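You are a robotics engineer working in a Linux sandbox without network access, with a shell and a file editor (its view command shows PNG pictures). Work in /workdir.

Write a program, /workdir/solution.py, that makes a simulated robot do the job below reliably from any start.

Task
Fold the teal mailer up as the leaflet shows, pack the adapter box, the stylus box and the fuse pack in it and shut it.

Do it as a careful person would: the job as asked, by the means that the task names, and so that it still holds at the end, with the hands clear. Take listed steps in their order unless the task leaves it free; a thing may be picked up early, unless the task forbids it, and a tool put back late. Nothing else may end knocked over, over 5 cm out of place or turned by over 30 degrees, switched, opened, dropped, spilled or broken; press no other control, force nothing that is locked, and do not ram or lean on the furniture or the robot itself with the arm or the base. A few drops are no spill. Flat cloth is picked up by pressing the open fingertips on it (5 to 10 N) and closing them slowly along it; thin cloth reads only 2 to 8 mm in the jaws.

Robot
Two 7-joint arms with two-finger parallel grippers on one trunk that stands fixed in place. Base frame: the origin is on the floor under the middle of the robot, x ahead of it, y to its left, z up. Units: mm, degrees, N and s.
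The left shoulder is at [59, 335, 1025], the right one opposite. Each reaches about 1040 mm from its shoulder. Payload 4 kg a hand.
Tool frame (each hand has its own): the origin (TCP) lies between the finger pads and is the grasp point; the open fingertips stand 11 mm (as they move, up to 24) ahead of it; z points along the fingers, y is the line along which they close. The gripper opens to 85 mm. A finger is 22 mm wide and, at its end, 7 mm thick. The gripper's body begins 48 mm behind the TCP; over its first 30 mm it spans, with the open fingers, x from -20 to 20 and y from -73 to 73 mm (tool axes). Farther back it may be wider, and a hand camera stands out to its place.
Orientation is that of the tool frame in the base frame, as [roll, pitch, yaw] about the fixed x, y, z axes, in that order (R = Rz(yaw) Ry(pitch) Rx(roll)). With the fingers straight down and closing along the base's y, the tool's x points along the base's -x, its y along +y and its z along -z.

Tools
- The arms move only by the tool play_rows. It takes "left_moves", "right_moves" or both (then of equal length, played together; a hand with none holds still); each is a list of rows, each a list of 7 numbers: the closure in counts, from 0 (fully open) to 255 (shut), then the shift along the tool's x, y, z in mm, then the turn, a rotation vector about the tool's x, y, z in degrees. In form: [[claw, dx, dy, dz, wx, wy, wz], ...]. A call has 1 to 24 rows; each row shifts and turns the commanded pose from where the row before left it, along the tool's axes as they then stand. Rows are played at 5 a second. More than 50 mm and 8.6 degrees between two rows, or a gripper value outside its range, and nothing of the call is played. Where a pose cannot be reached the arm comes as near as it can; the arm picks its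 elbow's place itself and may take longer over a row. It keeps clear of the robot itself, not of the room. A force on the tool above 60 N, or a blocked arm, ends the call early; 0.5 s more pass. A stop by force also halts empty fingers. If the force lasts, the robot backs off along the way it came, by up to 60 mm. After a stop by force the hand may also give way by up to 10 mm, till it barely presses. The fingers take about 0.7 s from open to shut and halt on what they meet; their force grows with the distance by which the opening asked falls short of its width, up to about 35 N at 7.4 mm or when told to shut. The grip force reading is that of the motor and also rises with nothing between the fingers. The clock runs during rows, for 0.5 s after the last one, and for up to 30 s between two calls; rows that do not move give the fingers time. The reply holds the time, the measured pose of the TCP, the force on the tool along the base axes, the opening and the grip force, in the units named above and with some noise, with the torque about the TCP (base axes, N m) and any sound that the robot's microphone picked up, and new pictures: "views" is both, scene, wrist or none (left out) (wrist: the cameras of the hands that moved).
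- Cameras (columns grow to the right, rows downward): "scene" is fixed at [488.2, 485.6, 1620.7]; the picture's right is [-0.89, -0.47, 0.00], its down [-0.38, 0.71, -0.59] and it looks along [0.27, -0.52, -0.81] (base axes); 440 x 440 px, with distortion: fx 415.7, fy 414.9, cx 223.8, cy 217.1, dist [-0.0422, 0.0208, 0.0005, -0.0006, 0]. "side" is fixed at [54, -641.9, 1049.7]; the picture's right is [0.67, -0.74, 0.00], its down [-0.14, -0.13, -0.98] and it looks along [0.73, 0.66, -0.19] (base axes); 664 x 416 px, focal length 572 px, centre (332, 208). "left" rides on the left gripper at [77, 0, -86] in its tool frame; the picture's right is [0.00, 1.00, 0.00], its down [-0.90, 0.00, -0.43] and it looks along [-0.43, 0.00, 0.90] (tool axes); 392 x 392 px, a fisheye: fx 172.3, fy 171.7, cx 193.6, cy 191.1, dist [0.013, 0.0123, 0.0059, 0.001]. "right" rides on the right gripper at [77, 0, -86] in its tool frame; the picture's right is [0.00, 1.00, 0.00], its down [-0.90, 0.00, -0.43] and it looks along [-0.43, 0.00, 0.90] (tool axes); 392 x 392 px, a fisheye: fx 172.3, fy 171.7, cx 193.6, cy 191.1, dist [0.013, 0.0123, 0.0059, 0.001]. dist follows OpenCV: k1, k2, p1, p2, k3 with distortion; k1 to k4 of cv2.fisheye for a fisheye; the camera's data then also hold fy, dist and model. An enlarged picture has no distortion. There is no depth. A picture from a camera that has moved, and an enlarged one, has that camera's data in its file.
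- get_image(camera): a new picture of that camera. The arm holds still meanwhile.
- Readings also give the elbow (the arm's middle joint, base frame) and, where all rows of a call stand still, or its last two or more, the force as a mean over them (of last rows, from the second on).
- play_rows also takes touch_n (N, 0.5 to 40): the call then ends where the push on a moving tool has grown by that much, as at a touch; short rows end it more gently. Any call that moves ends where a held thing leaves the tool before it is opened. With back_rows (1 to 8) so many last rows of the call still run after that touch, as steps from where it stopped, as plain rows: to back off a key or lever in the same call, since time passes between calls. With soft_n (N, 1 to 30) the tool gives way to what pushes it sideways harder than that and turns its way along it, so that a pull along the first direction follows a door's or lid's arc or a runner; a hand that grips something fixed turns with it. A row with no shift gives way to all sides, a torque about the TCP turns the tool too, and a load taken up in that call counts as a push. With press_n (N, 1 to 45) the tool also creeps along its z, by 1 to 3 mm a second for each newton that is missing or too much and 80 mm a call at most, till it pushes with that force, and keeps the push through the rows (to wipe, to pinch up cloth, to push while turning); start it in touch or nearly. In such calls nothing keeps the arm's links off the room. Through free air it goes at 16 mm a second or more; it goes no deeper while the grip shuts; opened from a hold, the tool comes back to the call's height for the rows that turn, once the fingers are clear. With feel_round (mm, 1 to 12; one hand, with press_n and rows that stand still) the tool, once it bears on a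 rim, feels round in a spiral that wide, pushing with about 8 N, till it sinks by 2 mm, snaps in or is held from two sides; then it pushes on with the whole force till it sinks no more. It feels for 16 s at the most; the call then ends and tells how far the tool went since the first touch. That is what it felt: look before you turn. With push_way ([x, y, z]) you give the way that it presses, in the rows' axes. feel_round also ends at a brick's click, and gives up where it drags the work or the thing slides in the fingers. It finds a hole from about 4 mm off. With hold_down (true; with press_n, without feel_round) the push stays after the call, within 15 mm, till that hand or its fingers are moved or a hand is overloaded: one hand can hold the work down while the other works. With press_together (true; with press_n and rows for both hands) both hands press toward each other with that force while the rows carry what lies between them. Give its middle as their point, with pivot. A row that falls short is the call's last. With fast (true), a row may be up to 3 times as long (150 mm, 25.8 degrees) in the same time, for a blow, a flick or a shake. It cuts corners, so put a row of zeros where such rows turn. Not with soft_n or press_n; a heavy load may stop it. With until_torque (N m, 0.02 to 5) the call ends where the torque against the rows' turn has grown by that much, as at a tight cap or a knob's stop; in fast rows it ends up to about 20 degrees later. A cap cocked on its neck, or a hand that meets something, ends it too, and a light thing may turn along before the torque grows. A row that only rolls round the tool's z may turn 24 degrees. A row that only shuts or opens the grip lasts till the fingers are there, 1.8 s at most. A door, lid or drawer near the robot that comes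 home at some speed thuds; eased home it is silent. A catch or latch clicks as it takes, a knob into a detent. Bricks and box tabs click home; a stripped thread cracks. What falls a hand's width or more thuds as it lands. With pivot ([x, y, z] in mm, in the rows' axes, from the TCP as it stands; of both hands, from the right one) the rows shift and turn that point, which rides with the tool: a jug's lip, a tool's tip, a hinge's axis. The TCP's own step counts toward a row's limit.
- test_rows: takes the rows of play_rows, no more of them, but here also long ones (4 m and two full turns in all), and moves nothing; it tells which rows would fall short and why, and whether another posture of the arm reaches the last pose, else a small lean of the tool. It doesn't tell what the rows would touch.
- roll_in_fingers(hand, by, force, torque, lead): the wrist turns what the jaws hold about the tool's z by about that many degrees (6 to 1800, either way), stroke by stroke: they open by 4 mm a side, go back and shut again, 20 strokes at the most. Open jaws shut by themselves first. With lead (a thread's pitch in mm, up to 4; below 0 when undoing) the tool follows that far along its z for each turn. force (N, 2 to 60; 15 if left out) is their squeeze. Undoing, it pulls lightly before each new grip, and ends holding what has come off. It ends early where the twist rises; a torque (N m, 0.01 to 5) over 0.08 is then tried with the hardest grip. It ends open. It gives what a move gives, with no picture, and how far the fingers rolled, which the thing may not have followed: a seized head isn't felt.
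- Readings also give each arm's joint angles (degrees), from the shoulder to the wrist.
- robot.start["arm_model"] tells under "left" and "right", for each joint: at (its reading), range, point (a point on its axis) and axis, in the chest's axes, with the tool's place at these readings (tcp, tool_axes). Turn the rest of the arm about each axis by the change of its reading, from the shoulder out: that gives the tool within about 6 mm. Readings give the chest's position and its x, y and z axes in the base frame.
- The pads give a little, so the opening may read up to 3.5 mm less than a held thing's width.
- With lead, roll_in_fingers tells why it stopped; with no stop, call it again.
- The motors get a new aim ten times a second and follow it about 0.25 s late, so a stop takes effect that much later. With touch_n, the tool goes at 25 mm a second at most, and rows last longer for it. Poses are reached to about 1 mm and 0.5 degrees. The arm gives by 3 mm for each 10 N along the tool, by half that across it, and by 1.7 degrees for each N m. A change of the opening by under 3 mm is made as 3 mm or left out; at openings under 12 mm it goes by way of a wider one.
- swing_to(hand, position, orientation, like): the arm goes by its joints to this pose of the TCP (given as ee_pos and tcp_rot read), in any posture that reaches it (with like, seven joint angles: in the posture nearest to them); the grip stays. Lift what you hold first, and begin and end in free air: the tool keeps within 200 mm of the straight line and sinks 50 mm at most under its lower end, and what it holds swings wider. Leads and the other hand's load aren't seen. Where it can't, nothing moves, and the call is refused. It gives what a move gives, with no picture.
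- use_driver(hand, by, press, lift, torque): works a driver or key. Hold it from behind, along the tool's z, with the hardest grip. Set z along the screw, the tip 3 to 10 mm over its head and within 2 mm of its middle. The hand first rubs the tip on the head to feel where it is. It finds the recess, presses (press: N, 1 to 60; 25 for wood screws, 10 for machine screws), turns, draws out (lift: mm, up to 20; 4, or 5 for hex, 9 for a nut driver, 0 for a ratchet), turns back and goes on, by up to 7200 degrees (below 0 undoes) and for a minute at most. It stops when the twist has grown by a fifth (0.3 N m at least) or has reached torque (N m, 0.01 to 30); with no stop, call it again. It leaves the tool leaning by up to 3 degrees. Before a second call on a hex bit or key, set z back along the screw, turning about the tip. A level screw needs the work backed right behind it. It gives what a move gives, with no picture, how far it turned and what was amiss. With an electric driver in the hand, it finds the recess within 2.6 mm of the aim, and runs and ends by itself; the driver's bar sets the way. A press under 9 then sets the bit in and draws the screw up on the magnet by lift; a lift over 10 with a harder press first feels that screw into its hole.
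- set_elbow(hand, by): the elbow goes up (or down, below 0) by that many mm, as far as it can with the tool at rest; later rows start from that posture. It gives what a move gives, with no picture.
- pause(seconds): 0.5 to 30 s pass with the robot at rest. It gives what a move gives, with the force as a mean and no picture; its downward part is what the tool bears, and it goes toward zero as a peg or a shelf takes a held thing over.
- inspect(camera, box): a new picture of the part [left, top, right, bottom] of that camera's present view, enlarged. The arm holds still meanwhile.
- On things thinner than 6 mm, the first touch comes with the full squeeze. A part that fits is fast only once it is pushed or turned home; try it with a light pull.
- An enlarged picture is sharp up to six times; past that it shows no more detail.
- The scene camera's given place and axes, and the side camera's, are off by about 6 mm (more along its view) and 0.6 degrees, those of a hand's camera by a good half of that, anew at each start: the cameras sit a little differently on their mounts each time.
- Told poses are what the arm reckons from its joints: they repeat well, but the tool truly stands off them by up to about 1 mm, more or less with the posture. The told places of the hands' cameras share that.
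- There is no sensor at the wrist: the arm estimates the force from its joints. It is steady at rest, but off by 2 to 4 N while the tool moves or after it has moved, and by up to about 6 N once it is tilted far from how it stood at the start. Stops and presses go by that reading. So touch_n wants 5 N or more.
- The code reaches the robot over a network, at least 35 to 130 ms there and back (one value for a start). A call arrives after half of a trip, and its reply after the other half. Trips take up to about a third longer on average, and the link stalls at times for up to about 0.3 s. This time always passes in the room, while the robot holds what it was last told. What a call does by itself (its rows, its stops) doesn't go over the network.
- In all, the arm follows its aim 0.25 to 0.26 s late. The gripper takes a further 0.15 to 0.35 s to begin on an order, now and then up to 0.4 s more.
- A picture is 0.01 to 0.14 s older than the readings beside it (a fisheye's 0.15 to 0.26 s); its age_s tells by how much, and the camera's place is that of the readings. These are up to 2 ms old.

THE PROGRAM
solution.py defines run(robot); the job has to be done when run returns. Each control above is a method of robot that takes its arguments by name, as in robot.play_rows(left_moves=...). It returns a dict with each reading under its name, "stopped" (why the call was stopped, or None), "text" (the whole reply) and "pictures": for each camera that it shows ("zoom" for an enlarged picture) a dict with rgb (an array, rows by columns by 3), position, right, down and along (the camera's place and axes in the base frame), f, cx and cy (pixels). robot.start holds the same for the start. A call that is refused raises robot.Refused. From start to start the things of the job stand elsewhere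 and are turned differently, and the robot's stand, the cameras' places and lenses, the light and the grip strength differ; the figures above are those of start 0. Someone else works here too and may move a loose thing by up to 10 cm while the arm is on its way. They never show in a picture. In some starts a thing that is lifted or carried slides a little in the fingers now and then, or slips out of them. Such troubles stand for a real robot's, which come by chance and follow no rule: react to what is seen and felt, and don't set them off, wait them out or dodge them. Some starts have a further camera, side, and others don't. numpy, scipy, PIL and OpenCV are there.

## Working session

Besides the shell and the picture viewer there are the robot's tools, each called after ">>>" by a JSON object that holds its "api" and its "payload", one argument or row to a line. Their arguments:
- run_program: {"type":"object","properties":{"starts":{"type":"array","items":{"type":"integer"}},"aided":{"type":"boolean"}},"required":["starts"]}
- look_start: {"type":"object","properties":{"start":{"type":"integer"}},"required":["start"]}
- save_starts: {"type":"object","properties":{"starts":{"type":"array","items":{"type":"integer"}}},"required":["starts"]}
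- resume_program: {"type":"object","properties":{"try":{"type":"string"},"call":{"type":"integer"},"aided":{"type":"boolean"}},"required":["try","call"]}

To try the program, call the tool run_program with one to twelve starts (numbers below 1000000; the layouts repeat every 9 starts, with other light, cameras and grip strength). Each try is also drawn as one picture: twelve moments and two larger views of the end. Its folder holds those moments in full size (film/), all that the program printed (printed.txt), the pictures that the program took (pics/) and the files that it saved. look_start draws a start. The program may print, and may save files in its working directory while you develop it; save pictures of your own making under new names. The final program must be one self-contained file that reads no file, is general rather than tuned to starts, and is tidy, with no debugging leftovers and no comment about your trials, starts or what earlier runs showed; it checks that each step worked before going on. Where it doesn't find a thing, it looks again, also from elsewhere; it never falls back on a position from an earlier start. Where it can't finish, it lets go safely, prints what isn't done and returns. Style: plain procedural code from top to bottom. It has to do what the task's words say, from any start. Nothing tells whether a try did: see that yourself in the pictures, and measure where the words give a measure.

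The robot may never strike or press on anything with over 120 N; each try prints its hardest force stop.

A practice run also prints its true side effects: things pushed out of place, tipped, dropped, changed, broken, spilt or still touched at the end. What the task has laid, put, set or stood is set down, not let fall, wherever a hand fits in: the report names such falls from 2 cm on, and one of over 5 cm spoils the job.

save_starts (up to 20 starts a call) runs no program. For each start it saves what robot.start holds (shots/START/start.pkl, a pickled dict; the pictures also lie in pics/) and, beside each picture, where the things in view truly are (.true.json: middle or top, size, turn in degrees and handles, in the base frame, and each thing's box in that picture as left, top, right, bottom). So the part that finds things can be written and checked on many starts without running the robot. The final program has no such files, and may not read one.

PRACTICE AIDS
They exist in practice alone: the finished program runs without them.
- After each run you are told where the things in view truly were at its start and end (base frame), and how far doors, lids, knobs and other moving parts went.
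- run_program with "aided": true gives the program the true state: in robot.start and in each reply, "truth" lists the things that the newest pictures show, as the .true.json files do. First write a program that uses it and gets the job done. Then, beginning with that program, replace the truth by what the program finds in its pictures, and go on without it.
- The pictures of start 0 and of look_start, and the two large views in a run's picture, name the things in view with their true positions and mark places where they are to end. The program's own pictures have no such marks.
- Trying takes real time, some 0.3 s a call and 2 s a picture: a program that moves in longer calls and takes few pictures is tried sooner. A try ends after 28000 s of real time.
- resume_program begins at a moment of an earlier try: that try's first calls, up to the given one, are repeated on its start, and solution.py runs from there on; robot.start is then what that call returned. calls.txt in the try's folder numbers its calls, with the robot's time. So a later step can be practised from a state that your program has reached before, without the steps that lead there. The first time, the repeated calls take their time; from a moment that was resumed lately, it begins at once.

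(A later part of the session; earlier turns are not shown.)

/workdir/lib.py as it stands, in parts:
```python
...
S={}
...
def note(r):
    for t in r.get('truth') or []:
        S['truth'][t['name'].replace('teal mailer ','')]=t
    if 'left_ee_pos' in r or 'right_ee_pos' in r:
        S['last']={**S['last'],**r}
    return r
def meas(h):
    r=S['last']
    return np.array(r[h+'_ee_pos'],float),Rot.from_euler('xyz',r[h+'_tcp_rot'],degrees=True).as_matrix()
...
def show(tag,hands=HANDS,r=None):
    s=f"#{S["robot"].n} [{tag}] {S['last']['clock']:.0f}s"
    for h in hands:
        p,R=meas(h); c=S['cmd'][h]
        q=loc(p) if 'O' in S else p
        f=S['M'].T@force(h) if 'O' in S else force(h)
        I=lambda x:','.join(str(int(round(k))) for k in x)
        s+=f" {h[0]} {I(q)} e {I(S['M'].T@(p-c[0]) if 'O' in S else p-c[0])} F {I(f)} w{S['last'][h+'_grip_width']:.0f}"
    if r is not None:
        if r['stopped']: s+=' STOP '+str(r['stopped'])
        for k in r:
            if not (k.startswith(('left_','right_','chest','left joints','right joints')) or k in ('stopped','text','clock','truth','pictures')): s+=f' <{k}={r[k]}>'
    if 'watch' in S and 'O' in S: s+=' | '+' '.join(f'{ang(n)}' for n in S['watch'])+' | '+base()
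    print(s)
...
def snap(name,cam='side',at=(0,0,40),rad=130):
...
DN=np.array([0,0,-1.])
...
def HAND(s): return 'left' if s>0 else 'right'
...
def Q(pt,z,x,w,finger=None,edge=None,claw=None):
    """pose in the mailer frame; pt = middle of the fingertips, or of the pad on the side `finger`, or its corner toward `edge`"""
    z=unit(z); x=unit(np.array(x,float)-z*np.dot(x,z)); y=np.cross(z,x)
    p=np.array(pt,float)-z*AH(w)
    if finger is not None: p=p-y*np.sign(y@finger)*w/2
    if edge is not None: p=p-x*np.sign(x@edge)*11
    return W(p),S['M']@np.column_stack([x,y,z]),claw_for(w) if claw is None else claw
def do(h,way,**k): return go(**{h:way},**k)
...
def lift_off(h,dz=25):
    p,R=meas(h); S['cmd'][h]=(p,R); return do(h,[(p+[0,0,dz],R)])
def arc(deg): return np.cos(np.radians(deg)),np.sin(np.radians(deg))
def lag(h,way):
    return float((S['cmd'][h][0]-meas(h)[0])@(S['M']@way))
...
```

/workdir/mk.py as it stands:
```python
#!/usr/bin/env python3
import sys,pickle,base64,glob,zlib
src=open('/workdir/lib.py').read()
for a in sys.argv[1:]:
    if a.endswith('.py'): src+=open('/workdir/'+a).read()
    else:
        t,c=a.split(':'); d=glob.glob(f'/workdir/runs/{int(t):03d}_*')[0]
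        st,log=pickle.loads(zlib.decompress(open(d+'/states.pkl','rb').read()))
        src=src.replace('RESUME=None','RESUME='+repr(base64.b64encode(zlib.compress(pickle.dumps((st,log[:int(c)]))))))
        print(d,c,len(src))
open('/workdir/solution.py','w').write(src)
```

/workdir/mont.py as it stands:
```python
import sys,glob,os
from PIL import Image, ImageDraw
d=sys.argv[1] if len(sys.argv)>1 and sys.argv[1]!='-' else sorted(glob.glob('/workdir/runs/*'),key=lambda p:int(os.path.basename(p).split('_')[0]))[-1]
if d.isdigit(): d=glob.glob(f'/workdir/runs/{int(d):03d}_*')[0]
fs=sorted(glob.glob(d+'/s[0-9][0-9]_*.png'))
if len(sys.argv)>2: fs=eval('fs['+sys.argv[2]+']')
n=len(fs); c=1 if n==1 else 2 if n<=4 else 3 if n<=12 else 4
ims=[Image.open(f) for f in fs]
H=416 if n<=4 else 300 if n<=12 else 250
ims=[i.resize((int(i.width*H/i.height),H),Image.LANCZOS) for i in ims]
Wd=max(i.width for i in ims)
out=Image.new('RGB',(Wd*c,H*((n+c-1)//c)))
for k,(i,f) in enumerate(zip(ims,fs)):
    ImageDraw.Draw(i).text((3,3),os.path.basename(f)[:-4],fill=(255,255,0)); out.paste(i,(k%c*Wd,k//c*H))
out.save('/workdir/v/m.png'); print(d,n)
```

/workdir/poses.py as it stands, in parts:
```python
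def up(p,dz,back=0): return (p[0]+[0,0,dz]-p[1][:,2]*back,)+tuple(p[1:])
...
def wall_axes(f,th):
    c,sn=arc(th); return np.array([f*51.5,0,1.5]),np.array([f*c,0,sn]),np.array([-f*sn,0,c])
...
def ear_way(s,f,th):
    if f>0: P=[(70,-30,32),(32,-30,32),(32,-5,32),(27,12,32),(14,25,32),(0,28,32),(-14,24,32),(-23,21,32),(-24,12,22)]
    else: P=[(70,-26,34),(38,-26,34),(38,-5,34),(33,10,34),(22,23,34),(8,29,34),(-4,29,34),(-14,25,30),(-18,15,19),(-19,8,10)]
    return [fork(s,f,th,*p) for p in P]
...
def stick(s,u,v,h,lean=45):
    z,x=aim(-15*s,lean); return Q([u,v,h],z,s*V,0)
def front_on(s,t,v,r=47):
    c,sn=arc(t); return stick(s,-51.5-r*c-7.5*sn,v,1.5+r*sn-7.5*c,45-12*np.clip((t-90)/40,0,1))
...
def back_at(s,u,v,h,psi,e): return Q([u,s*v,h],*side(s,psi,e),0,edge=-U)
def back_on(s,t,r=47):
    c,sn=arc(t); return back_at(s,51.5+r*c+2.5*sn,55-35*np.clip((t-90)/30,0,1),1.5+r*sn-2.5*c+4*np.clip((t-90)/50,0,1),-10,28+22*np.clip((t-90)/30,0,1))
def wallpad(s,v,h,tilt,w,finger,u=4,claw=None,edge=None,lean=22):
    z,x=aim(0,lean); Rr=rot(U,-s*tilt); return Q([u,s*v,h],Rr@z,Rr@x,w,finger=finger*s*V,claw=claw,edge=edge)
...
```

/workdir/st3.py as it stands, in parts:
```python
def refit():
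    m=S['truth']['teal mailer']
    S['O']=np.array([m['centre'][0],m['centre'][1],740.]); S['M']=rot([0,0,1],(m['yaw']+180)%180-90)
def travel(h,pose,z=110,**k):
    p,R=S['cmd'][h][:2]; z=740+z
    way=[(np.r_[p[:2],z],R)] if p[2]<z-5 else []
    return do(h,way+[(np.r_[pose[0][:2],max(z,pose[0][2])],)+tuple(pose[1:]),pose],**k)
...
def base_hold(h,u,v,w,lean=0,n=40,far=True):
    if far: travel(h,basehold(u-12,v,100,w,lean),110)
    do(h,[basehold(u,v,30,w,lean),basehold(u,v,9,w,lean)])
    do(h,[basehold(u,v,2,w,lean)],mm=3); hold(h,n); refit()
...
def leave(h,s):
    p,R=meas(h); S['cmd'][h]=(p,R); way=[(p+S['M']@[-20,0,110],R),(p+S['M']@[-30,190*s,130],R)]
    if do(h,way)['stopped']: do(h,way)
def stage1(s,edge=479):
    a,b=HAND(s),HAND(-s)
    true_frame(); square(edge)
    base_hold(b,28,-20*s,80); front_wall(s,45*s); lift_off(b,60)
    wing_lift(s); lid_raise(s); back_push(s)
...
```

```bash
cd /workdir; cat > st4.py <<'EOF'
def dwell(t): note(S['robot'].pause(seconds=t))
def fork(s,f,th,a,b,w):
    psi,el,e=(18,23,28+np.clip((a-10)/5,0,12)) if f>0 else (0,58,22)
    o,E,N=wall_axes(f,th); c,sn=arc(psi); ce,se=arc(el)
    z=(-s*V*c-N*sn)*ce-E*se
    return Q(o+s*V*(90+a)+N*b+E*e,z,E if f>0 else s*V,w,finger=N)
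def front_wall(s,v):
    a=HAND(s); S['watch']=['front wall',a+' front ear']
    travel(a,stick(s,-150,v,30),90)
    do(a,[stick(s,-145,v,-14),stick(s,-106,v,-26)],tag='under')
    do(a,[stick(s,-106,v,8)],mm=8,tag='up')
    do(a,[front_on(s,t,v) for t in range(26,91,8)],tag='90')
    do(a,[front_on(s,t,v) for t in range(98,139,8)],tag='138')
    do(a,[front_on(s,t,v) for t in (147,155,160,165)],tag='165')
    dwell(6)
    do(a,[front_on(s,t,v) for t in range(158,79,-11)]+[stick(s,-100,v+20*s,90),stick(s,-80,190*s,130)],tag='rel')
def back_push(s):
    a=HAND(s); S['watch']=['back wall','lid',a+' back ear',a+' lid wing','front wall']; refit()
    at=lambda *p:back_at(s,*p)
    do(a,[at(150,200,110,20,27),at(172,170,46,20,27),at(172,65,42,20,27)],tag='under')
    do(a,[at(115,62,42,8,26),at(80,55,43,-5,26),at(60,55,44,-10,28)],mm=10,tag='80')
    do(a,[back_on(s,t) for t in range(90,139,6)],tag='138')
    for t in (168,): do(a,[back_on(s,t-21),back_on(s,t-12),back_on(s,t-5),back_on(s,t)],tag=str(t))
    dwell(6)
    do(a,[back_on(s,t) for t in range(158,87,-10)]+[at(80,55,44,-10,28),at(95,170,70,-10,28),at(95,220,120,-10,28)],tag='rel')
def ear(s,f):
    a=HAND(s); wall='back wall' if f>0 else 'front wall'; n=a+(' back ear' if f>0 else ' front ear'); S['watch']=[n,wall]
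    way=ear_way(s,f,85)
    do(a,[up(way[0],60,40)]+way[:2],tag='at')
    do(a,way[2:]+way[-1:]*2,mm=10,tag='full')
    do(a,way[7:4:-1]+[up(way[5],10,60),(up(way[5],50,70)[0]+S['M']@V*s*50,way[5][1])],mm=20,tag='rest')
def side_wall(s):
    a=HAND(s); S['watch']=[a+' outer wall',a+' wall top',a+' inner wall','front wall','back wall',a+' front ear',a+' back ear']
    mk=lambda d,h,w=85:wallpad(s,224-d,h,3,w,1,u=-27,lean=0)
    travel(a,mk(-10,60),110)
    do(a,[mk(-9,20),mk(-7,6)]); do(a,[mk(-6,-1.5)]*2,mm=3); d=6
    do(a,[mk(d,-1.5)],mm=3,tag='in'); c=lag(a,-s*V)
    L=64
    at=lambda t,k=1,up=0:mk(d-(1-k)*c+L-L*arc(t)[0]-1.5*arc(t)[1],-1.5+L*arc(t)[1]+up)
    do(a,[at(t) for t in (3,6,10,14,19,25)]+[at(32,.9),at(40,.75),at(48,.6),at(55,.45)]+[at(55,.45)]*5,tag='lift')
    P=lambda *L:[wallpad(s,v,h,tilt,w,-1,u=u,lean=lean,edge=DN if lean else None) for v,h,tilt,w,u,lean in L]
    do(a,[at(55,-2,4),at(55,-6,4)]+P((245,50,20,30,0,0),(245,30,35,0,0,0),(243,7,35,0,0,0),(218,7,35,0,0,0)),tag='under')
    on=lambda t,r,*k:(93.5+r*arc(t)[0],1.5+r*arc(t)[1])+k
    do(a,P(on(8,118,35,0,0,0),on(15,112,35,0,0,4),on(25,102,35,0,0,8),on(35,93,35,0,0,12),on(45,86,32,10,0,16),on(58,80,28,20,0,20),on(72,77,25,20,0,24),(106,75,25,20,2,26)),mm=15,tag='up')
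    do(a,P((96,75,25,20,2,26),(88,74,25,20,2,26)),mm=5,tag='88')
    do(a,P((82,70,25,20,2,26),(79,64,25,20,2,26)),mm=4,tag='64')
    do(a,P((77,56,22,20,2,26)),mm=4,tag='56')
    snap('wipe',cam='side',at=(0,s*70,50),rad=110)
    do(a,P((76,44,12,20,2,26),(76,30,3,20,2,26),(77,20,0,20,2,26)),mm=5,tag='20')
    do(a,P((80,17,0,15,2,26),(83,15,0,10,2,26)),mm=2,tag='15')
    p,R=S['cmd'][a]
    do(a,[(p,R,255)]*3,tag='shut')
    snap('shut',cam='side',at=(0,s*70,50),rad=110)
def let_go(a):
    p,R=meas(a)
    do(a,[(p,R)])
    do(a,[(p,R,170)]*3,tag='open')
    do(a,[(p-R[:,2]*70,R)],tag='out')
def main(robot):
    stage1(-1)
    lift_off('left',60); refit(); base_hold('left',4,20,75,28)
    ear(-1,1); ear(-1,-1)
    leave('left',1); base_hold('right',4,-15,65,28)
    ear(1,1); ear(1,-1)
    leave('right',-1); base_hold('left',4,42,0,26)
    side_wall(-1); let_go('right')
    snap('end',cam='side',at=(0,-40,50),rad=130)
EOF
./mk.py poses.py st3.py st4.py 33:17
```

```text
/workdir/runs/033_start4 17 2197677
```

>>> {"api": "resume_program", "payload": {
  "try": "033_start4",
  "call": 17,
  "aided": true
}}

```text
start 4: the program ran to its end; ended at 226 s after 80 calls; force stops 1, the hardest at 60 N; side effects: post box is still touched; picture: runs/043_start4/film.png
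truly, at the start (base frame, mm): teal mailer middle [612.0, 42.0, 741.0], turned -80.0 degrees; adapter box middle [686.0, 264.0, 748.0], turned -105.0 degrees; teal mailer inside top [616.0, 43.0, 743.0], turned -80.0 degrees; stylus box middle [774.0, 272.0, 748.0], turned -94.0 degrees; fuse pack middle [736.0, -339.0, 748.0], turned -124.0 degrees; teal mailer right front ear middle [550.0, -82.0, 741.0], turned to -0.0 degrees (shut 90.0, open 0.0); teal mailer right wall top middle [639.0, -115.0, 741.0], turned to -0.0 degrees (shut 90.0, open 0.0); teal mailer left inner wall middle [579.0, 233.0, 741.0], turned to -0.0 degrees (shut 90.0, open 0.0); teal mailer right outer wall middle [633.0, -81.0, 741.0], turned to -0.0 degrees (shut 90.0, open 0.0); teal mailer left front ear middle [512.0, 139.0, 741.0], turned to -0.0 degrees (shut 90.0, open 0.0); teal mailer right inner wall middle [645.0, -149.0, 741.0], turned to -0.0 degrees (shut 90.0, open 0.0); teal mailer left wall top middle [585.0, 200.0, 741.0], turned to -0.0 degrees (shut 90.0, open 0.0); teal mailer left outer wall middle [591.0, 166.0, 741.0], turned to -0.0 degrees (shut 90.0, open 0.0); teal mailer front wall middle [530.0, 28.0, 741.0], turned to 0.0 degrees (shut 90.0, open 0.0); teal mailer right back ear middle [711.0, -55.0, 741.0], turned to 0.0 degrees (shut 90.0, open 0.0); teal mailer left back ear middle [673.0, 167.0, 741.0], turned to 0.0 degrees (shut 90.0, open 0.0)
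truly, at the end (base frame, mm): teal mailer middle [585.0, 103.0, 741.0], turned -91.0 degrees; adapter box middle [686.0, 265.0, 748.0], turned -105.0 degrees; teal mailer inside top [589.0, 103.0, 743.0], turned -91.0 degrees; stylus box middle [774.0, 272.0, 748.0], turned -94.0 degrees; fuse pack middle [736.0, -339.0, 748.0], turned -124.0 degrees; teal mailer front wall middle [530.0, 105.0, 773.0], turned to 83.3 degrees (shut 90.0, open 0.0); teal mailer back wall middle [642.0, 102.0, 773.0], turned to 80.1 degrees (shut 90.0, open 0.0); teal mailer right inner wall middle [582.0, -52.0, 784.0], turned to 82.8 degrees (shut 90.0, open 0.0); teal mailer right front ear middle [550.0, 12.0, 774.0], turned to 84.2 degrees (shut 90.0, open 0.0); teal mailer right back ear middle [618.0, 8.0, 775.0], turned to 77.8 degrees (shut 90.0, open 0.0); teal mailer right wall top middle [582.0, -55.0, 753.0], turned to 10.0 degrees (shut 90.0, open 0.0); teal mailer right outer wall middle [582.0, -21.0, 747.0], turned to 9.3 degrees (shut 90.0, open 0.0); teal mailer right lid wing middle [645.0, -1.0, 854.0], turned to 22.9 degrees (shut 90.0, open 0.0); teal mailer left front ear middle [554.0, 195.0, 774.0], turned to 86.2 degrees (shut 90.0, open 0.0); teal mailer lid middle [656.0, 102.0, 853.0], turned to -0.6 degrees (shut 90.0, open 0.0); teal mailer left back ear middle [621.0, 197.0, 775.0], turned to 79.2 degrees (shut 90.0, open 0.0)
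truly, parts that move: teal mailer right front ear turns from 90 (shut) to 0 (open) degrees: -0 at the start, -27.9 to 170.4 on the way, 84.2 at the end; teal mailer right wall top turns from 90 (shut) to 0 (open) degrees: -0 at the start, -0 to 24.7 on the way, 10 at the end; teal mailer left inner wall turns from 90 (shut) to 0 (open) degrees: -0 at the start, -0 to 0.3 on the way, 0.3 at the end; teal mailer right outer wall turns from 90 (shut) to 0 (open) degrees: -0 at the start, -0 to 37.7 on the way, 9.3 at the end; teal mailer left front ear turns from 90 (shut) to 0 (open) degrees: -0 at the start, -27.9 to 166.5 on the way, 86.2 at the end; teal mailer right inner wall turns from 90 (shut) to 0 (open) degrees: -0 at the start, -0 to 145.2 on the way, 82.8 at the end; teal mailer left wall top turns from 90 (shut) to 0 (open) degrees: -0 at the start, -0 to 2.1 on the way, 1 at the end; teal mailer left outer wall turns from 90 (shut) to 0 (open) degrees: -0 at the start, -0.2 to 2.1 on the way, 0.1 at the end
w 9 (left hand): the force on the tool passed its limit at 60 N (the readings are from after the stop); the commanded pose is now the measured one <stops so far=1, the hardest at 60 N> <stopped in row 9 (left hand)=the force on the tool passed its limit at 60 N (the readings are from after the stop); the commanded pose is now the measured one> | 0.0 3.4 13.9 83.3 83.1 84.2 78.1 | 2,1,1 y0 t0
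#85 [up] 212s r 1,-127,95 e 0,-1,0 F 3,-1,1 w20 <stops so far=1, the hardest at 60 N> | 34.9 21.9 42.2 83.3 80.3 84.2 77.8 | 7,43,1 y-1 t0
#86 [88] 213s r 2,-110,94 e 1,-1,1 F 1,-2,1 w20 <stops so far=1, the hardest at 60 N> | 37.7 24.7 54.1 83.3 80.3 84.2 77.8 | 8,47,1 y-1 t0
#87 [64] 215s r 2,-100,84 e 0,-1,0 F 1,-2,2 w20 <stops so far=1, the hardest at 60 N> | 33.8 24.3 77.8 83.3 80.2 84.2 77.7 | 8,50,1 y-1 t0
#88 [56] 216s r 1,-98,78 e 0,-1,1 F 2,-1,1 w20 <stops so far=1, the hardest at 60 N> | 26.9 22.7 90.1 83.3 80.2 84.2 77.7 | 9,54,1 y-1 t0
  angles wipe {'back wall': 80, 'front wall': 83, 'left back ear': 79, 'left front ear': 86, 'left wall top': 1, 'lid': -1, 'right back ear': 78, 'right front ear': 84, 'right inner wall': 90, 'right lid wing': 23, 'right outer wall': 27, 'right wall top': 23} base [ 9. 54.  1.] -91.0 0
#90 [20] 218s r 1,-88,47 e 0,-1,1 F 2,0,2 w20 <stops so far=1, the hardest at 60 N> | 3.1 20.9 137.5 83.3 80.2 84.2 77.7 | 9,54,1 y-1 t0
#91 [15] 220s r 1,-88,42 e 0,0,1 F 2,1,2 w10 <stops so far=1, the hardest at 60 N> | -0.0 17.4 142.9 83.3 80.2 84.2 77.7 | 9,54,1 y-1 t0
#92 [shut] 221s r 1,-88,42 e 0,0,1 F 3,0,2 w0 <stops so far=1, the hardest at 60 N> | -0.0 15.7 139.3 83.3 80.2 84.2 77.7 | 9,54,1 y-1 t0
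  angles shut {'back wall': 80, 'front wall': 83, 'left back ear': 79, 'left front ear': 86, 'left wall top': 1, 'lid': -1, 'right back ear': 78, 'right front ear': 84, 'right inner wall': 139, 'right lid wing': 23, 'right wall top': 16} base [ 9. 54.  1.] -91.0 0
#95 [open] 225s r 0,-89,43 e -1,0,0 F 3,-1,2 w28 <stops so far=1, the hardest at 60 N> | 0.5 17.7 145.2 83.3 80.1 84.2 77.7 | 9,54,1 y-1 t0
#96 [out] 226s r -30,-88,105 e -1,0,0 F 1,1,-1 w28 <stops so far=1, the hardest at 60 N> | 9.3 10.0 83.0 83.3 80.1 84.2 77.8 | 9,54,1 y-1 t0
  angles end {'back wall': 80, 'front wall': 83, 'left back ear': 79, 'left front ear': 86, 'left wall top': 1, 'lid': -1, 'right back ear': 78, 'right front ear': 84, 'right inner wall': 83, 'right lid wing': 23, 'right outer wall': 9, 'right wall top': 10} base [ 9. 54.  1.] -91.0 0
calls 97 real 243
```

```bash
cd /workdir; cut -c1-210 runs/043_start4/printed.txt | grep -v angles | head -48
```

```text
#17 [165] 40s r -23,-47,50 e -3,2,9 F -8,-1,13 w0 | 144.0 -18.0 | 5,-2,1 y1 t0
LIMIT right [-14.0, 45.9, -69.0, 141.1, -57.4, -63.3, -48.4]
#19 [rel] 51s r -95,-194,147 e 2,1,0 F 1,1,-1 w0 | 86.3 -12.8 | 5,-2,1 y1 t0
#20 [None] 52s l 28,20,30 e 0,0,0 F -2,0,1 w80 STOP stopped in row 2 (left hand): the held thing left the tool; the commanded pose is now the measured one <stopped in row 2 (left hand)=the held thing left the t
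#25 [hold] 64s l 167,39,18 e 1,0,0 F -12,5,34 w86 | 0.1 0.1 -0.0 | 5,-2,2 y1 t0
#28 [in] 69s r 183,-93,15 e 3,-8,-1 F -1,-9,2 w86 | 0.0 0.1 -0.0 | 1,0,2 y1 t0
#29 [lift] 71s r 183,-71,59 e 2,-2,1 F 1,-2,0 w85 | 53.4 0.1 -0.0 | 1,0,2 y1 t0
#31 [under] 74s r 180,-125,40 e 2,-1,0 F 1,0,1 w50 | 22.5 0.1 -0.0 | 1,0,2 y1 t0
#32 [55] 76s r 180,-90,54 e 2,0,0 F 1,-2,1 w51 | 54.2 0.1 -0.0 | 2,0,2 y1 t0
#33 [pinch] 78s r 179,-111,43 e 1,0,0 F -1,-3,1 w3 | 55.2 0.1 -0.0 | 2,0,2 y1 t0
#38 [hold] 85s l -1,146,18 e -1,-3,-2 F -5,0,45 w83 | 54.4 0.0 0.0 | 0,-1,2 y1 t0
#39 [roll] 90s r 10,-113,128 e 1,-2,3 F 6,-3,2 w3 | 54.6 5.7 0.0 | -3,-2,2 y0 t0
#40 [back] 91s r 100,-114,124 e 1,-2,1 F 4,-3,3 w3 | 54.3 5.4 44.8 | -3,-1,3 y0 t1
#41 [off] 94s r 54,-144,143 e 2,1,1 F 3,0,0 w35 | 28.2 5.4 44.8 | -2,-1,2 y0 t0
#42 [under] 98s r 177,-90,54 e 2,-1,0 F 3,-1,2 w0 | 37.7 1.7 0.1 36.6 86.1 | 0,0,2 y0 t0
#43 [80] 100s r 77,-75,57 e 2,-1,1 F 3,-2,3 w0 | 79.0 3.2 0.1 35.0 86.1 | 0,0,5 y0 t2
#44 [138] 103s r 35,-33,60 e 3,0,2 F 4,-1,3 w0 | 129.0 1.2 0.1 28.4 86.1 | 0,0,2 y0 t0
#45 [168] 104s r 28,-33,51 e 8,1,14 F 5,-3,19 w0 | 141.8 1.2 -7.3 28.4 86.1 | 0,0,1 y0 t0
#47 [rel] 114s r 110,-239,131 e 1,0,0 F 0,1,2 w0 | 85.1 -0.0 -10.3 22.8 80.9 | 0,0,2 y0 t0
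#48 [None] 115s l -3,149,47 e 0,0,0 F 1,-1,2 w73 STOP stopped in row 2 (left hand): the held thing left the tool; the commanded pose is now the measured one <stopped in row 2 (left hand)=the held thing left the
#52 [hold] 124s l 10,20,15 e 3,0,-5 F -9,4,36 w88 | 84.8 -0.0 -10.3 22.8 80.9 | 0,-1,1 y0 t0
#53 [at] 128s r 94,-148,40 e 1,-1,1 F 1,1,2 w32 | -10.3 84.8 | 0,0,1 y0 t0
#54 [full] 131s r 47,-93,40 e 1,-2,0 F 2,0,2 w23 | 152.4 80.4 | 0,0,1 y0 t0
#55 [rest] 135s r 18,-226,119 e 1,0,0 F 2,1,2 w32 | 78.2 78.8 | 1,0,1 y0 t0
#57 [at] 142s r -97,-140,40 e 1,0,1 F 1,0,1 w34 | -10.4 81.8 | 1,0,1 y0 t0
#58 [full] 146s r -52,-84,44 e 0,0,0 F 0,0,1 w8 | 170.4 85.6 | 1,0,1 y0 t0
#59 [rest] 149s r -47,-197,154 e 1,0,0 F 0,0,1 w34 | 89.4 86.5 | 2,0,1 y1 t0
#60 [None] 150s l -6,22,64 e 0,0,0 F -2,0,0 w75 STOP stopped in row 3 (left hand): the held thing left the tool; the commanded pose is now the measured one <stopped in row 3 (left hand)=the held thing left the 
#65 [hold] 161s r 8,-13,19 e 3,2,-3 F -7,-7,36 w75 | 89.4 86.5 | 1,0,1 y1 t0
#66 [at] 164s l 93,147,40 e 0,0,1 F 1,0,1 w32 | -3.7 79.7 | 0,0,1 y1 t0
#67 [full] 168s l 46,91,40 e 0,1,1 F 1,0,1 w23 | 154.7 84.5 | 0,0,1 y1 t0
#68 [rest] 172s l 18,226,119 e 1,-1,0 F -1,-2,2 w32 | 79.8 83.6 | 0,0,1 y1 t0
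#70 [at] 178s l -98,141,40 e 0,0,0 F -2,0,2 w35 | -12.7 86.4 | 0,0,1 y0 t0
#71 [full] 182s l -51,84,44 e 0,0,0 F 1,-1,1 w10 STOP stopped in row 17 (left hand): the held thing left the tool; the commanded pose is now the measured one <stopped in row 17 (left hand)=the held thing left t
#72 [rest] 185s l -48,197,153 e 0,0,0 F -2,-1,3 w34 | 86.9 83.4 | 1,1,1 y0 t0
#73 [None] 186s r -7,-15,58 e 0,0,0 F 1,0,-1 w66 STOP stopped in row 3 (right hand): the held thing left the tool; the commanded pose is now the measured one <stopped in row 3 (right hand)=the held thing left t
#78 [hold] 196s l 3,41,29 e 0,-1,0 F -13,6,41 w0 | 86.8 83.4 | -1,0,1 y0 t0
#82 [in] 202s r -27,-182,12 e 0,-6,1 F -1,-8,2 w86 | 0.1 -0.0 0.0 83.4 83.3 84.2 78.1 | 1,0,1 y0 t0
#83 [lift] 206s r -27,-156,65 e 0,-3,1 F 0,-4,2 w85 | -0.0 18.5 36.2 83.4 83.3 84.2 78.1 | 1,0,1 y0 t0
#84 [under] 209s r 1,-242,27 e 0,0,0 F 0,0,1 w0 STOP stopped in row 9 (left hand): the force on the tool passed its limit at 60 N (the readings are from after the stop); the commanded pose is now the measured o
#85 [up] 212s r 1,-127,95 e 0,-1,0 F 3,-1,1 w20 <stops so far=1, the hardest at 60 N> | 34.9 21.9 42.2 83.3 80.3 84.2 77.8 | 7,43,1 y-1 t0
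#86 [88] 213s r 2,-110,94 e 1,-1,1 F 1,-2,1 w20 <stops so far=1, the hardest at 60 N> | 37.7 24.7 54.1 83.3 80.3 84.2 77.8 | 8,47,1 y-1 t0
#87 [64] 215s r 2,-100,84 e 0,-1,0 F 1,-2,2 w20 <stops so far=1, the hardest at 60 N> | 33.8 24.3 77.8 83.3 80.2 84.2 77.7 | 8,50,1 y-1 t0
#88 [56] 216s r 1,-98,78 e 0,-1,1 F 2,-1,1 w20 <stops so far=1, the hardest at 60 N> | 26.9 22.7 90.1 83.3 80.2 84.2 77.7 | 9,54,1 y-1 t0
#90 [20] 218s r 1,-88,47 e 0,-1,1 F 2,0,2 w20 <stops so far=1, the hardest at 60 N> | 3.1 20.9 137.5 83.3 80.2 84.2 77.7 | 9,54,1 y-1 t0
#91 [15] 220s r 1,-88,42 e 0,0,1 F 2,1,2 w10 <stops so far=1, the hardest at 60 N> | -0.0 17.4 142.9 83.3 80.2 84.2 77.7 | 9,54,1 y-1 t0
#92 [shut] 221s r 1,-88,42 e 0,0,1 F 3,0,2 w0 <stops so far=1, the hardest at 60 N> | -0.0 15.7 139.3 83.3 80.2 84.2 77.7 | 9,54,1 y-1 t0
#95 [open] 225s r 0,-89,43 e -1,0,0 F 3,-1,2 w28 <stops so far=1, the hardest at 60 N> | 0.5 17.7 145.2 83.3 80.1 84.2 77.7 | 9,54,1 y-1 t0
```

```bash
cd /workdir; python3 - <<'EOF'
s=open('st4.py').read()
s=s.replace("""[at(32,.9),at(40,.75),at(48,.6),at(55,.45)]+[at(55,.45)]*5,tag='lift')""","""[at(32,.9),at(40,.75),at(48,.6),at(56,.45),at(64,.4)]+[at(64,.4)]*8,tag='lift')""")
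s=s.replace("""    do(a,[at(55,-2,4),at(55,-6,4)]+P((245,50,20,30,0,0),(245,30,35,0,0,0),(243,7,35,0,0,0),(218,7,35,0,0,0)),tag='under')""",
"""    do(a,[at(64,-2,4),at(64,-6,4)]+P((245,60,20,30,0,0),(245,30,35,0,0,0),(243,7,35,0,0,0)),tag='out')
    do(a,P((212,7,35,0,0,0)),mm=10,tag='under')""")
s=s.replace("on(8,118,35,0,0,0),on(15,112","on(8,114,35,0,0,0),on(15,110")
open('st4.py','w').write(s)
s=open('lib.py').read()
s=s.replace("if r['stopped']: s+=' STOP '+str(r['stopped'])","if r['stopped']: s+=' STOP '+str(r['stopped'])[:75]")
s=s.replace("('left_','right_','chest','left joints','right joints')","('left_','right_','chest','left joints','right joints','stop')")
open('lib.py','w').write(s)
EOF
./mk.py poses.py st3.py st4.py 43:82
```

```text
/workdir/runs/043_start4 82 2279211
```

>>> {"api": "resume_program", "payload": {
  "try": "043_start4",
  "call": 82,
  "aided": true
}}

```text
start 4: the program ran to its end; ended at 230 s after 16 calls; force stops 0; side effects: post box is still touched; post box right inner is still touched; picture: runs/044_start4/film.png
truly, at the start (base frame, mm): teal mailer middle [612.0, 42.0, 741.0], turned -80.0 degrees; adapter box middle [686.0, 264.0, 748.0], turned -105.0 degrees; teal mailer inside top [616.0, 43.0, 743.0], turned -80.0 degrees; stylus box middle [774.0, 272.0, 748.0], turned -94.0 degrees; fuse pack middle [736.0, -339.0, 748.0], turned -124.0 degrees; teal mailer right front ear middle [550.0, -82.0, 741.0], turned to -0.0 degrees (shut 90.0, open 0.0); teal mailer right wall top middle [639.0, -115.0, 741.0], turned to -0.0 degrees (shut 90.0, open 0.0); teal mailer left inner wall middle [579.0, 233.0, 741.0], turned to -0.0 degrees (shut 90.0, open 0.0); teal mailer right outer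 wall middle [633.0, -81.0, 741.0], turned to -0.0 degrees (shut 90.0, open 0.0); teal mailer left front ear middle [512.0, 139.0, 741.0], turned to -0.0 degrees (shut 90.0, open 0.0); teal mailer right inner wall middle [645.0, -149.0, 741.0], turned to -0.0 degrees (shut 90.0, open 0.0); teal mailer left wall top middle [585.0, 200.0, 741.0], turned to -0.0 degrees (shut 90.0, open 0.0); teal mailer left outer wall middle [591.0, 166.0, 741.0], turned to -0.0 degrees (shut 90.0, open 0.0); teal mailer front wall middle [530.0, 28.0, 741.0], turned to 0.0 degrees (shut 90.0, open 0.0); teal mailer right back ear middle [711.0, -55.0, 741.0], turned to 0.0 degrees (shut 90.0, open 0.0); teal mailer left back ear middle [673.0, 167.0, 741.0], turned to 0.0 degrees (shut 90.0, open 0.0)
truly, at the end (base frame, mm): teal mailer middle [578.0, 48.0, 741.0], turned -90.0 degrees; adapter box middle [686.0, 265.0, 748.0], turned -105.0 degrees; teal mailer inside top [582.0, 48.0, 743.0], turned -90.0 degrees; stylus box middle [774.0, 272.0, 748.0], turned -94.0 degrees; fuse pack middle [736.0, -339.0, 748.0], turned -124.0 degrees; teal mailer right inner wall middle [578.0, -46.0, 810.0], turned to 64.0 degrees (shut 90.0, open 0.0); teal mailer left front ear middle [546.0, 139.0, 774.0], turned to 86.7 degrees (shut 90.0, open 0.0); teal mailer left back ear middle [613.0, 142.0, 775.0], turned to 79.7 degrees (shut 90.0, open 0.0); teal mailer right wall top middle [578.0, -77.0, 799.0], turned to 42.8 degrees (shut 90.0, open 0.0); teal mailer back wall middle [635.0, 48.0, 773.0], turned to 80.8 degrees (shut 90.0, open 0.0); teal mailer right front ear middle [545.0, -42.0, 774.0], turned to 89.0 degrees (shut 90.0, open 0.0); teal mailer front wall middle [523.0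, 48.0, 772.0], turned to 82.9 degrees (shut 90.0, open 0.0); teal mailer right outer wall middle [578.0, -61.0, 769.0], turned to 59.2 degrees (shut 90.0, open 0.0); teal mailer left outer wall middle [578.0, 173.0, 742.0], turned to 0.2 degrees (shut 90.0, open 0.0); teal mailer right lid wing middle [640.0, -55.0, 854.0], turned to 22.9 degrees (shut 90.0, open 0.0); teal mailer right back ear middle [612.0, -45.0, 775.0], turned to 81.6 degrees (shut 90.0, open 0.0)
truly, parts that move: teal mailer right front ear turns from 90 (shut) to 0 (open) degrees: -0 at the start, -27.9 to 170.4 on the way, 89 at the end; teal mailer right wall top turns from 90 (shut) to 0 (open) degrees: -0 at the start, -0 to 74.5 on the way, 42.8 at the end; teal mailer left inner wall turns from 90 (shut) to 0 (open) degrees: -0 at the start, -0 to 0.3 on the way, 0.3 at the end; teal mailer right outer wall turns from 90 (shut) to 0 (open) degrees: -0 at the start, -0 to 90 on the way, 59.2 at the end; teal mailer left front ear turns from 90 (shut) to 0 (open) degrees: -0 at the start, -27.9 to 166.5 on the way, 86.7 at the end; teal mailer right inner wall turns from 90 (shut) to 0 (open) degrees: -0 at the start, -0 to 110.9 on the way, 64 at the end; teal mailer left wall top turns from 90 (shut) to 0 (open) degrees: -0 at the start, -0 to 2.1 on the way, 1.1 at the end; teal mailer left outer wall turns from 90 (shut) to 0 (open) degrees: -0 at the start, -0.2 to 2.1 on the way, 0.2 at the end
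#82 [in] 202s r -27,-182,12 e 0,-6,1 F -1,-8,2 w86 | 0.1 -0.0 0.0 83.4 83.3 84.2 78.1 | 1,0,1 y0 t0
#83 [lift] 207s r -27,-145,70 e 0,0,1 F 0,-3,1 w85 | 0.0 18.6 49.1 83.4 83.3 84.2 78.1 | 1,0,1 y0 t0
#84 [out] 210s r 0,-257,27 e 0,0,0 F 0,1,0 w0 | 0.0 5.3 22.0 83.3 83.3 84.2 78.1 | 1,0,1 y0 t0
#85 [under] 211s r 0,-227,27 e 0,-1,0 F 0,-1,1 w0 | 1.4 7.1 23.8 83.3 83.3 84.2 78.1 | 1,0,1 y0 t0
#86 [up] 214s r 1,-127,96 e 0,-1,1 F 1,-1,2 w20 | 54.1 20.2 75.2 83.3 81.2 84.2 80.3 | 1,0,1 y0 t0
#87 [88] 215s r 1,-110,98 e 0,-1,4 F -2,-4,8 w20 | 67.3 24.8 75.7 83.3 80.0 84.9 83.6 | 1,0,1 y0 t0
#88 [64] 217s r 4,-99,88 e 3,0,5 F 3,-1,7 w23 | 83.9 30.0 74.6 83.3 79.7 88.3 87.9 | 2,0,1 y0 t0
#89 [56] 218s r 5,-96,84 e 4,0,7 F 4,0,10 w25 | 86.0 44.0 74.7 83.3 79.7 88.7 88.5 | 2,0,1 y0 t0
  angles wipe {'back wall': 80, 'front wall': 83, 'left back ear': 80, 'left front ear': 87, 'left wall top': 1, 'lid': -1, 'right back ear': 88, 'right front ear': 89, 'right inner wall': 75, 'right lid wing': 23, 'right outer wall': 86, 'right wall top': 44} base [2. 0. 1.] -90.0 0
#91 [20] 221s r 5,-86,53 e 4,1,7 F 5,1,7 w55 | 88.5 74.5 78.1 83.1 80.1 89.7 89.1 | 2,0,1 y0 t0
#92 [15] 222s r 2,-86,45 e 1,2,4 F 2,2,5 w71 | 88.1 74.1 72.4 83.1 80.1 89.4 89.0 | 2,0,1 y0 t0
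#93 [shut] 225s r 1,-87,41 e 0,0,0 F 2,1,-1 w42 STOP stopped in row 1 (right hand): the held thing left the tool; the commanded  | 88.6 70.1 88.4 82.9 80.5 89.4 89.1 | 2,-1,1 y0 t0
  angles shut {'back wall': 80, 'front wall': 83, 'left back ear': 80, 'left front ear': 87, 'left wall top': 1, 'lid': -1, 'right back ear': 89, 'right front ear': 89, 'right inner wall': 88, 'right lid wing': 23, 'right outer wall': 89, 'right wall top': 70} base [ 2. -1.  1.] -90.0 0
#96 [open] 228s r 0,-91,42 e -1,-4,0 F 1,0,-1 w29 | 89.3 65.8 102.8 82.9 80.8 89.4 89.3 | 2,-1,1 y0 t0
#97 [out] 230s r -30,-88,104 e 0,0,0 F 1,0,0 w28 | 59.2 42.7 63.9 82.9 80.8 89.0 81.6 | 2,-1,1 y0 t0
  angles end {'back wall': 81, 'front wall': 83, 'left back ear': 80, 'left front ear': 87, 'left wall top': 1, 'lid': -1, 'right back ear': 82, 'right front ear': 89, 'right inner wall': 64, 'right lid wing': 23, 'right outer wall': 59, 'right wall top': 43} base [ 2. -1.  1.] -90.0 0
calls 98 real 45
```

```bash
cd /workdir; python3 mont.py
```

```text
/workdir/runs/044_start4 3
```

View /workdir/v/m.png

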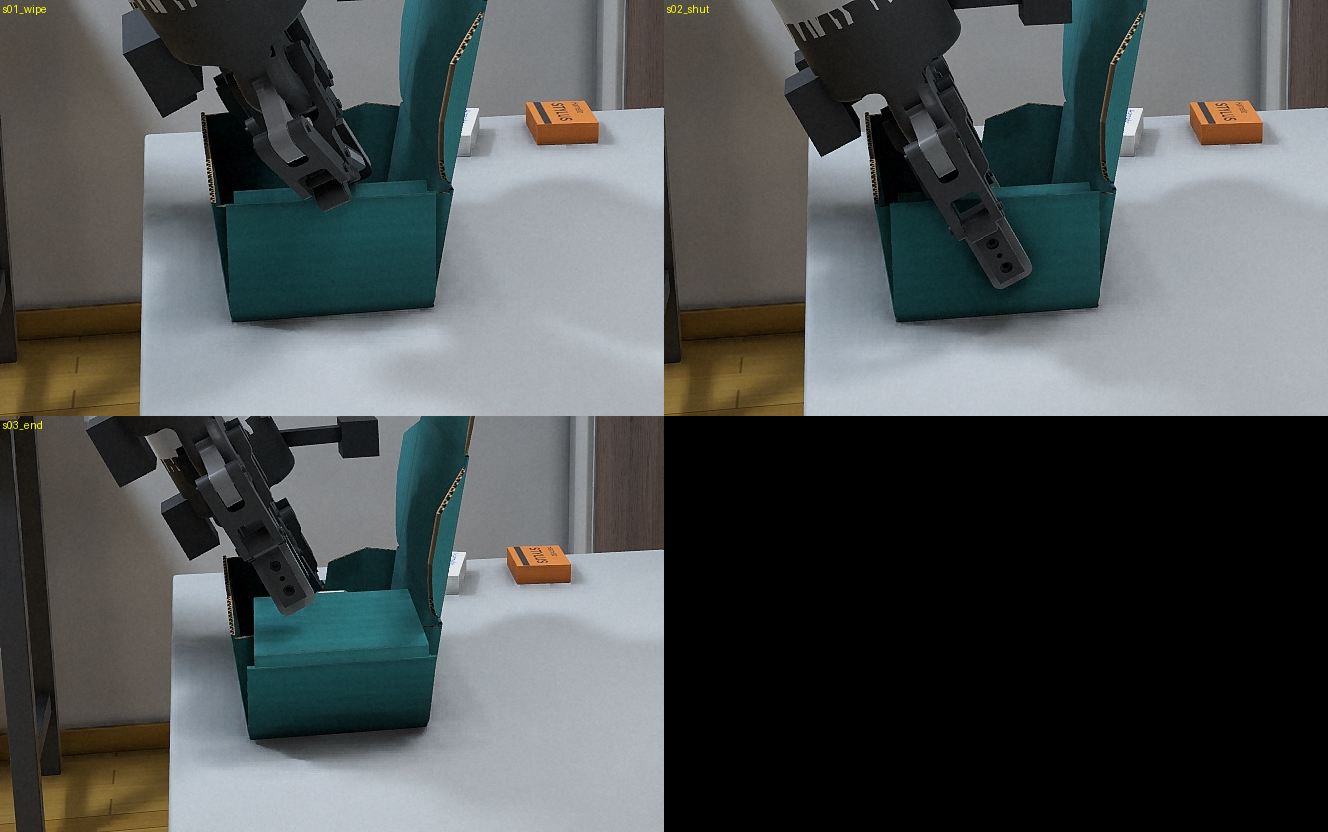

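```bash
cd /workdir; python3 - <<'EOF'
s=open('st4.py').read()
i=s.index("    do(a,P(on(8,114"); j=s.index("def let_go")
s=s[:i]+'''    do(a,P(on(8,116,35,0,0,0),on(15,114,35,0,0,4),on(25,112,35,0,0,8),on(35,110,35,0,0,12),on(50,108,35,0,0,16),on(65,108,35,0,0,20),on(80,108,35,0,0,24),on(95,108,35,0,0,26),on(103,108,35,0,0,26)),mm=15,tag='up')
    do(a,P(on(85,110,35,0,0,26),on(60,112,35,0,0,26),on(35,108,38,0,0,26),on(30,84,40,20,0,26)),mm=25,tag='back')
    do(a,P(*[on(t,77,k,34,0,26) for t,k in ((42,40),(54,38),(66,35),(78,35),(87,35))]),mm=10,tag='again')
    do(a,P((90,74,35,32,0,26),(84,70,35,29,0,26)),mm=4,tag='70')
    do(a,P((80,64,35,26,0,26),(77,57,35,25,0,26)),mm=4,tag='57')
    do(a,P((75,50,30,25,0,26)),mm=4,tag='50')
    snap('wipe',cam='side',at=(0,s*70,50),rad=110)
    do(a,P((74,40,18,23,2,26),(75,29,6,21,2,26),(76,20,0,20,2,26)),mm=5,tag='20')
    do(a,P((80,17,0,15,2,26),(83,15,0,10,2,26)),mm=2,tag='15')
    p,R=S['cmd'][a]
    do(a,[(p,R,255)]*3,tag='shut')
    snap('shut',cam='side',at=(0,s*70,50),rad=110)
'''+s[j:]
open('st4.py','w').write(s)
EOF
./mk.py poses.py st3.py st4.py 44:85
```

```text
/workdir/runs/044_start4 85 2283351
```

>>> {"api": "resume_program", "payload": {
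  "try": "044_start4",
  "call": 85,
  "aided": true
}}

```text
start 4: the program ran to its end; ended at 234 s after 15 calls; force stops 0; side effects: post box is still touched; picture: runs/045_start4/film.png
truly, at the start (base frame, mm): teal mailer middle [612.0, 42.0, 741.0], turned -80.0 degrees; adapter box middle [686.0, 264.0, 748.0], turned -105.0 degrees; teal mailer inside top [616.0, 43.0, 743.0], turned -80.0 degrees; stylus box middle [774.0, 272.0, 748.0], turned -94.0 degrees; fuse pack middle [736.0, -339.0, 748.0], turned -124.0 degrees; teal mailer right front ear middle [550.0, -82.0, 741.0], turned to -0.0 degrees (shut 90.0, open 0.0); teal mailer right wall top middle [639.0, -115.0, 741.0], turned to -0.0 degrees (shut 90.0, open 0.0); teal mailer left inner wall middle [579.0, 233.0, 741.0], turned to -0.0 degrees (shut 90.0, open 0.0); teal mailer right outer wall middle [633.0, -81.0, 741.0], turned to -0.0 degrees (shut 90.0, open 0.0); teal mailer left front ear middle [512.0, 139.0, 741.0], turned to -0.0 degrees (shut 90.0, open 0.0); teal mailer right inner wall middle [645.0, -149.0, 741.0], turned to -0.0 degrees (shut 90.0, open 0.0); teal mailer left wall top middle [585.0, 200.0, 741.0], turned to -0.0 degrees (shut 90.0, open 0.0); teal mailer left outer wall middle [591.0, 166.0, 741.0], turned to -0.0 degrees (shut 90.0, open 0.0); teal mailer front wall middle [530.0, 28.0, 741.0], turned to 0.0 degrees (shut 90.0, open 0.0); teal mailer right back ear middle [711.0, -55.0, 741.0], turned to 0.0 degrees (shut 90.0, open 0.0); teal mailer left back ear middle [673.0, 167.0, 741.0], turned to 0.0 degrees (shut 90.0, open 0.0)
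truly, at the end (base frame, mm): teal mailer middle [579.0, 48.0, 741.0], turned -90.0 degrees; adapter box middle [686.0, 265.0, 748.0], turned -105.0 degrees; teal mailer inside top [583.0, 48.0, 743.0], turned -90.0 degrees; stylus box middle [774.0, 272.0, 748.0], turned -94.0 degrees; fuse pack middle [736.0, -339.0, 748.0], turned -124.0 degrees; teal mailer right inner wall middle [579.0, -56.0, 810.0], turned to 69.0 degrees (shut 90.0, open 0.0); teal mailer left front ear middle [545.0, 139.0, 775.0], turned to 86.7 degrees (shut 90.0, open 0.0); teal mailer left back ear middle [615.0, 142.0, 776.0], turned to 79.7 degrees (shut 90.0, open 0.0); teal mailer back wall middle [637.0, 48.0, 772.0], turned to 78.0 degrees (shut 90.0, open 0.0); teal mailer front wall middle [522.0, 48.0, 772.0], turned to 80.7 degrees (shut 90.0, open 0.0); teal mailer right front ear middle [545.0, -42.0, 775.0], turned to 89.2 degrees (shut 90.0, open 0.0); teal mailer right wall top middle [579.0, -84.0, 795.0], turned to 35.6 degrees (shut 90.0, open 0.0); teal mailer left outer wall middle [579.0, 173.0, 742.0], turned to 0.1 degrees (shut 90.0, open 0.0); teal mailer right outer wall middle [579.0, -65.0, 766.0], turned to 52.0 degrees (shut 90.0, open 0.0); teal mailer right lid wing middle [644.0, -54.0, 854.0], turned to 28.5 degrees (shut 90.0, open 0.0); teal mailer right back ear middle [615.0, -46.0, 776.0], turned to 78.3 degrees (shut 90.0, open 0.0)
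truly, parts that move: teal mailer right front ear turns from 90 (shut) to 0 (open) degrees: -0 at the start, -0 to 125.1 on the way, 89.2 at the end; teal mailer right wall top turns from 90 (shut) to 0 (open) degrees: -0 at the start, -0 to 67.6 on the way, 35.6 at the end; teal mailer left inner wall turns from 90 (shut) to 0 (open) degrees: -0 at the start, -0 to -0 on the way, -0 at the end; teal mailer right outer wall turns from 90 (shut) to 0 (open) degrees: -0 at the start, -0 to 93.5 on the way, 52 at the end; teal mailer left front ear turns from 90 (shut) to 0 (open) degrees: -0 at the start, -0 to 86.8 on the way, 86.7 at the end; teal mailer right inner wall turns from 90 (shut) to 0 (open) degrees: -0 at the start, -0 to 121.7 on the way, 69 at the end; teal mailer left wall top turns from 90 (shut) to 0 (open) degrees: -0 at the start, -0 to 1.1 on the way, 1.1 at the end; teal mailer left outer wall turns from 90 (shut) to 0 (open) degrees: -0 at the start, -0 to 0.1 on the way, 0.1 at the end
#85 [under] 211s r 0,-227,27 e 0,-1,0 F 0,-1,1 w0 | 1.4 7.1 23.8 83.3 83.3 84.2 78.1 | 1,0,1 y0 t0
#86 [up] 216s r 0,-85,129 e 0,-1,0 F 2,-1,0 w0 | 79.1 15.3 41.0 83.2 77.1 87.3 86.2 | 1,0,1 y0 t0
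#87 [back] 218s r 0,-194,59 e 1,-3,1 F -1,-4,3 w20 | 27.0 11.1 33.4 83.2 77.1 87.4 78.2 | 2,0,1 y0 t0
#88 [again] 220s r 0,-126,91 e 1,0,1 F 2,-1,1 w34 | 85.5 7.9 25.3 83.2 76.8 88.6 88.1 | 2,0,1 y0 t0
#89 [70] 222s r 0,-113,86 e 1,-2,3 F 0,-4,6 w29 | 92.7 18.9 35.1 82.8 76.7 113.5 101.0 | 2,0,1 y0 t0
#90 [57] 224s r 1,-102,78 e 1,1,7 F 0,-2,11 w26 | 93.3 67.2 37.9 82.7 76.8 124.7 105.2 | 2,0,1 y0 t0
#91 [50] 225s r 2,-98,78 e 2,1,11 F -2,-4,19 w26 | 93.5 67.6 37.9 82.8 76.9 125.1 105.9 | 2,-1,1 y0 t0
  angles wipe {'back wall': 77, 'front wall': 83, 'left back ear': 80, 'left front ear': 87, 'left wall top': 1, 'lid': -1, 'right back ear': 106, 'right front ear': 125, 'right inner wall': 38, 'right lid wing': 28, 'right outer wall': 94, 'right wall top': 68} base [ 2. -1.  1.] -90.0 0
#93 [20] 227s r 1,-86,47 e 0,0,0 F 0,-1,1 w19 STOP stopped in row 6 (right hand): the held thing left the tool; the commanded  | 89.8 53.3 113.9 80.7 77.1 89.4 89.4 | 2,-1,1 y0 t0
#94 [15] 229s r 2,-89,46 e 0,-1,4 F -2,-2,6 w13 | 90.3 54.1 120.6 80.7 77.4 89.9 89.9 | 2,-1,1 y0 t0
#95 [shut] 230s r 2,-91,44 e 1,-3,3 F -1,-4,6 w9 | 90.4 57.7 121.7 80.7 77.7 89.9 89.9 | 2,-1,1 y0 t0
  angles shut {'back wall': 78, 'front wall': 81, 'left back ear': 80, 'left front ear': 87, 'left wall top': 1, 'lid': -1, 'right back ear': 90, 'right front ear': 90, 'right inner wall': 122, 'right lid wing': 28, 'right outer wall': 90, 'right wall top': 58} base [ 2. -1.  1.] -90.0 0
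#98 [open] 233s r 2,-90,44 e 0,0,0 F 1,1,0 w28 | 89.9 51.1 115.9 80.7 78.0 89.5 89.5 | 3,-1,1 y0 t0
#99 [out] 234s r -30,-90,107 e 0,0,0 F 1,1,-1 w28 | 52.0 35.6 69.0 80.7 78.0 89.2 78.3 | 3,-1,1 y0 t0
  angles end {'back wall': 78, 'front wall': 81, 'left back ear': 80, 'left front ear': 87, 'left wall top': 1, 'lid': -1, 'right back ear': 78, 'right front ear': 89, 'right inner wall': 69, 'right lid wing': 28, 'right outer wall': 52, 'right wall top': 36} base [ 3. -1.  1.] -90.0 0
calls 100 real 36
```

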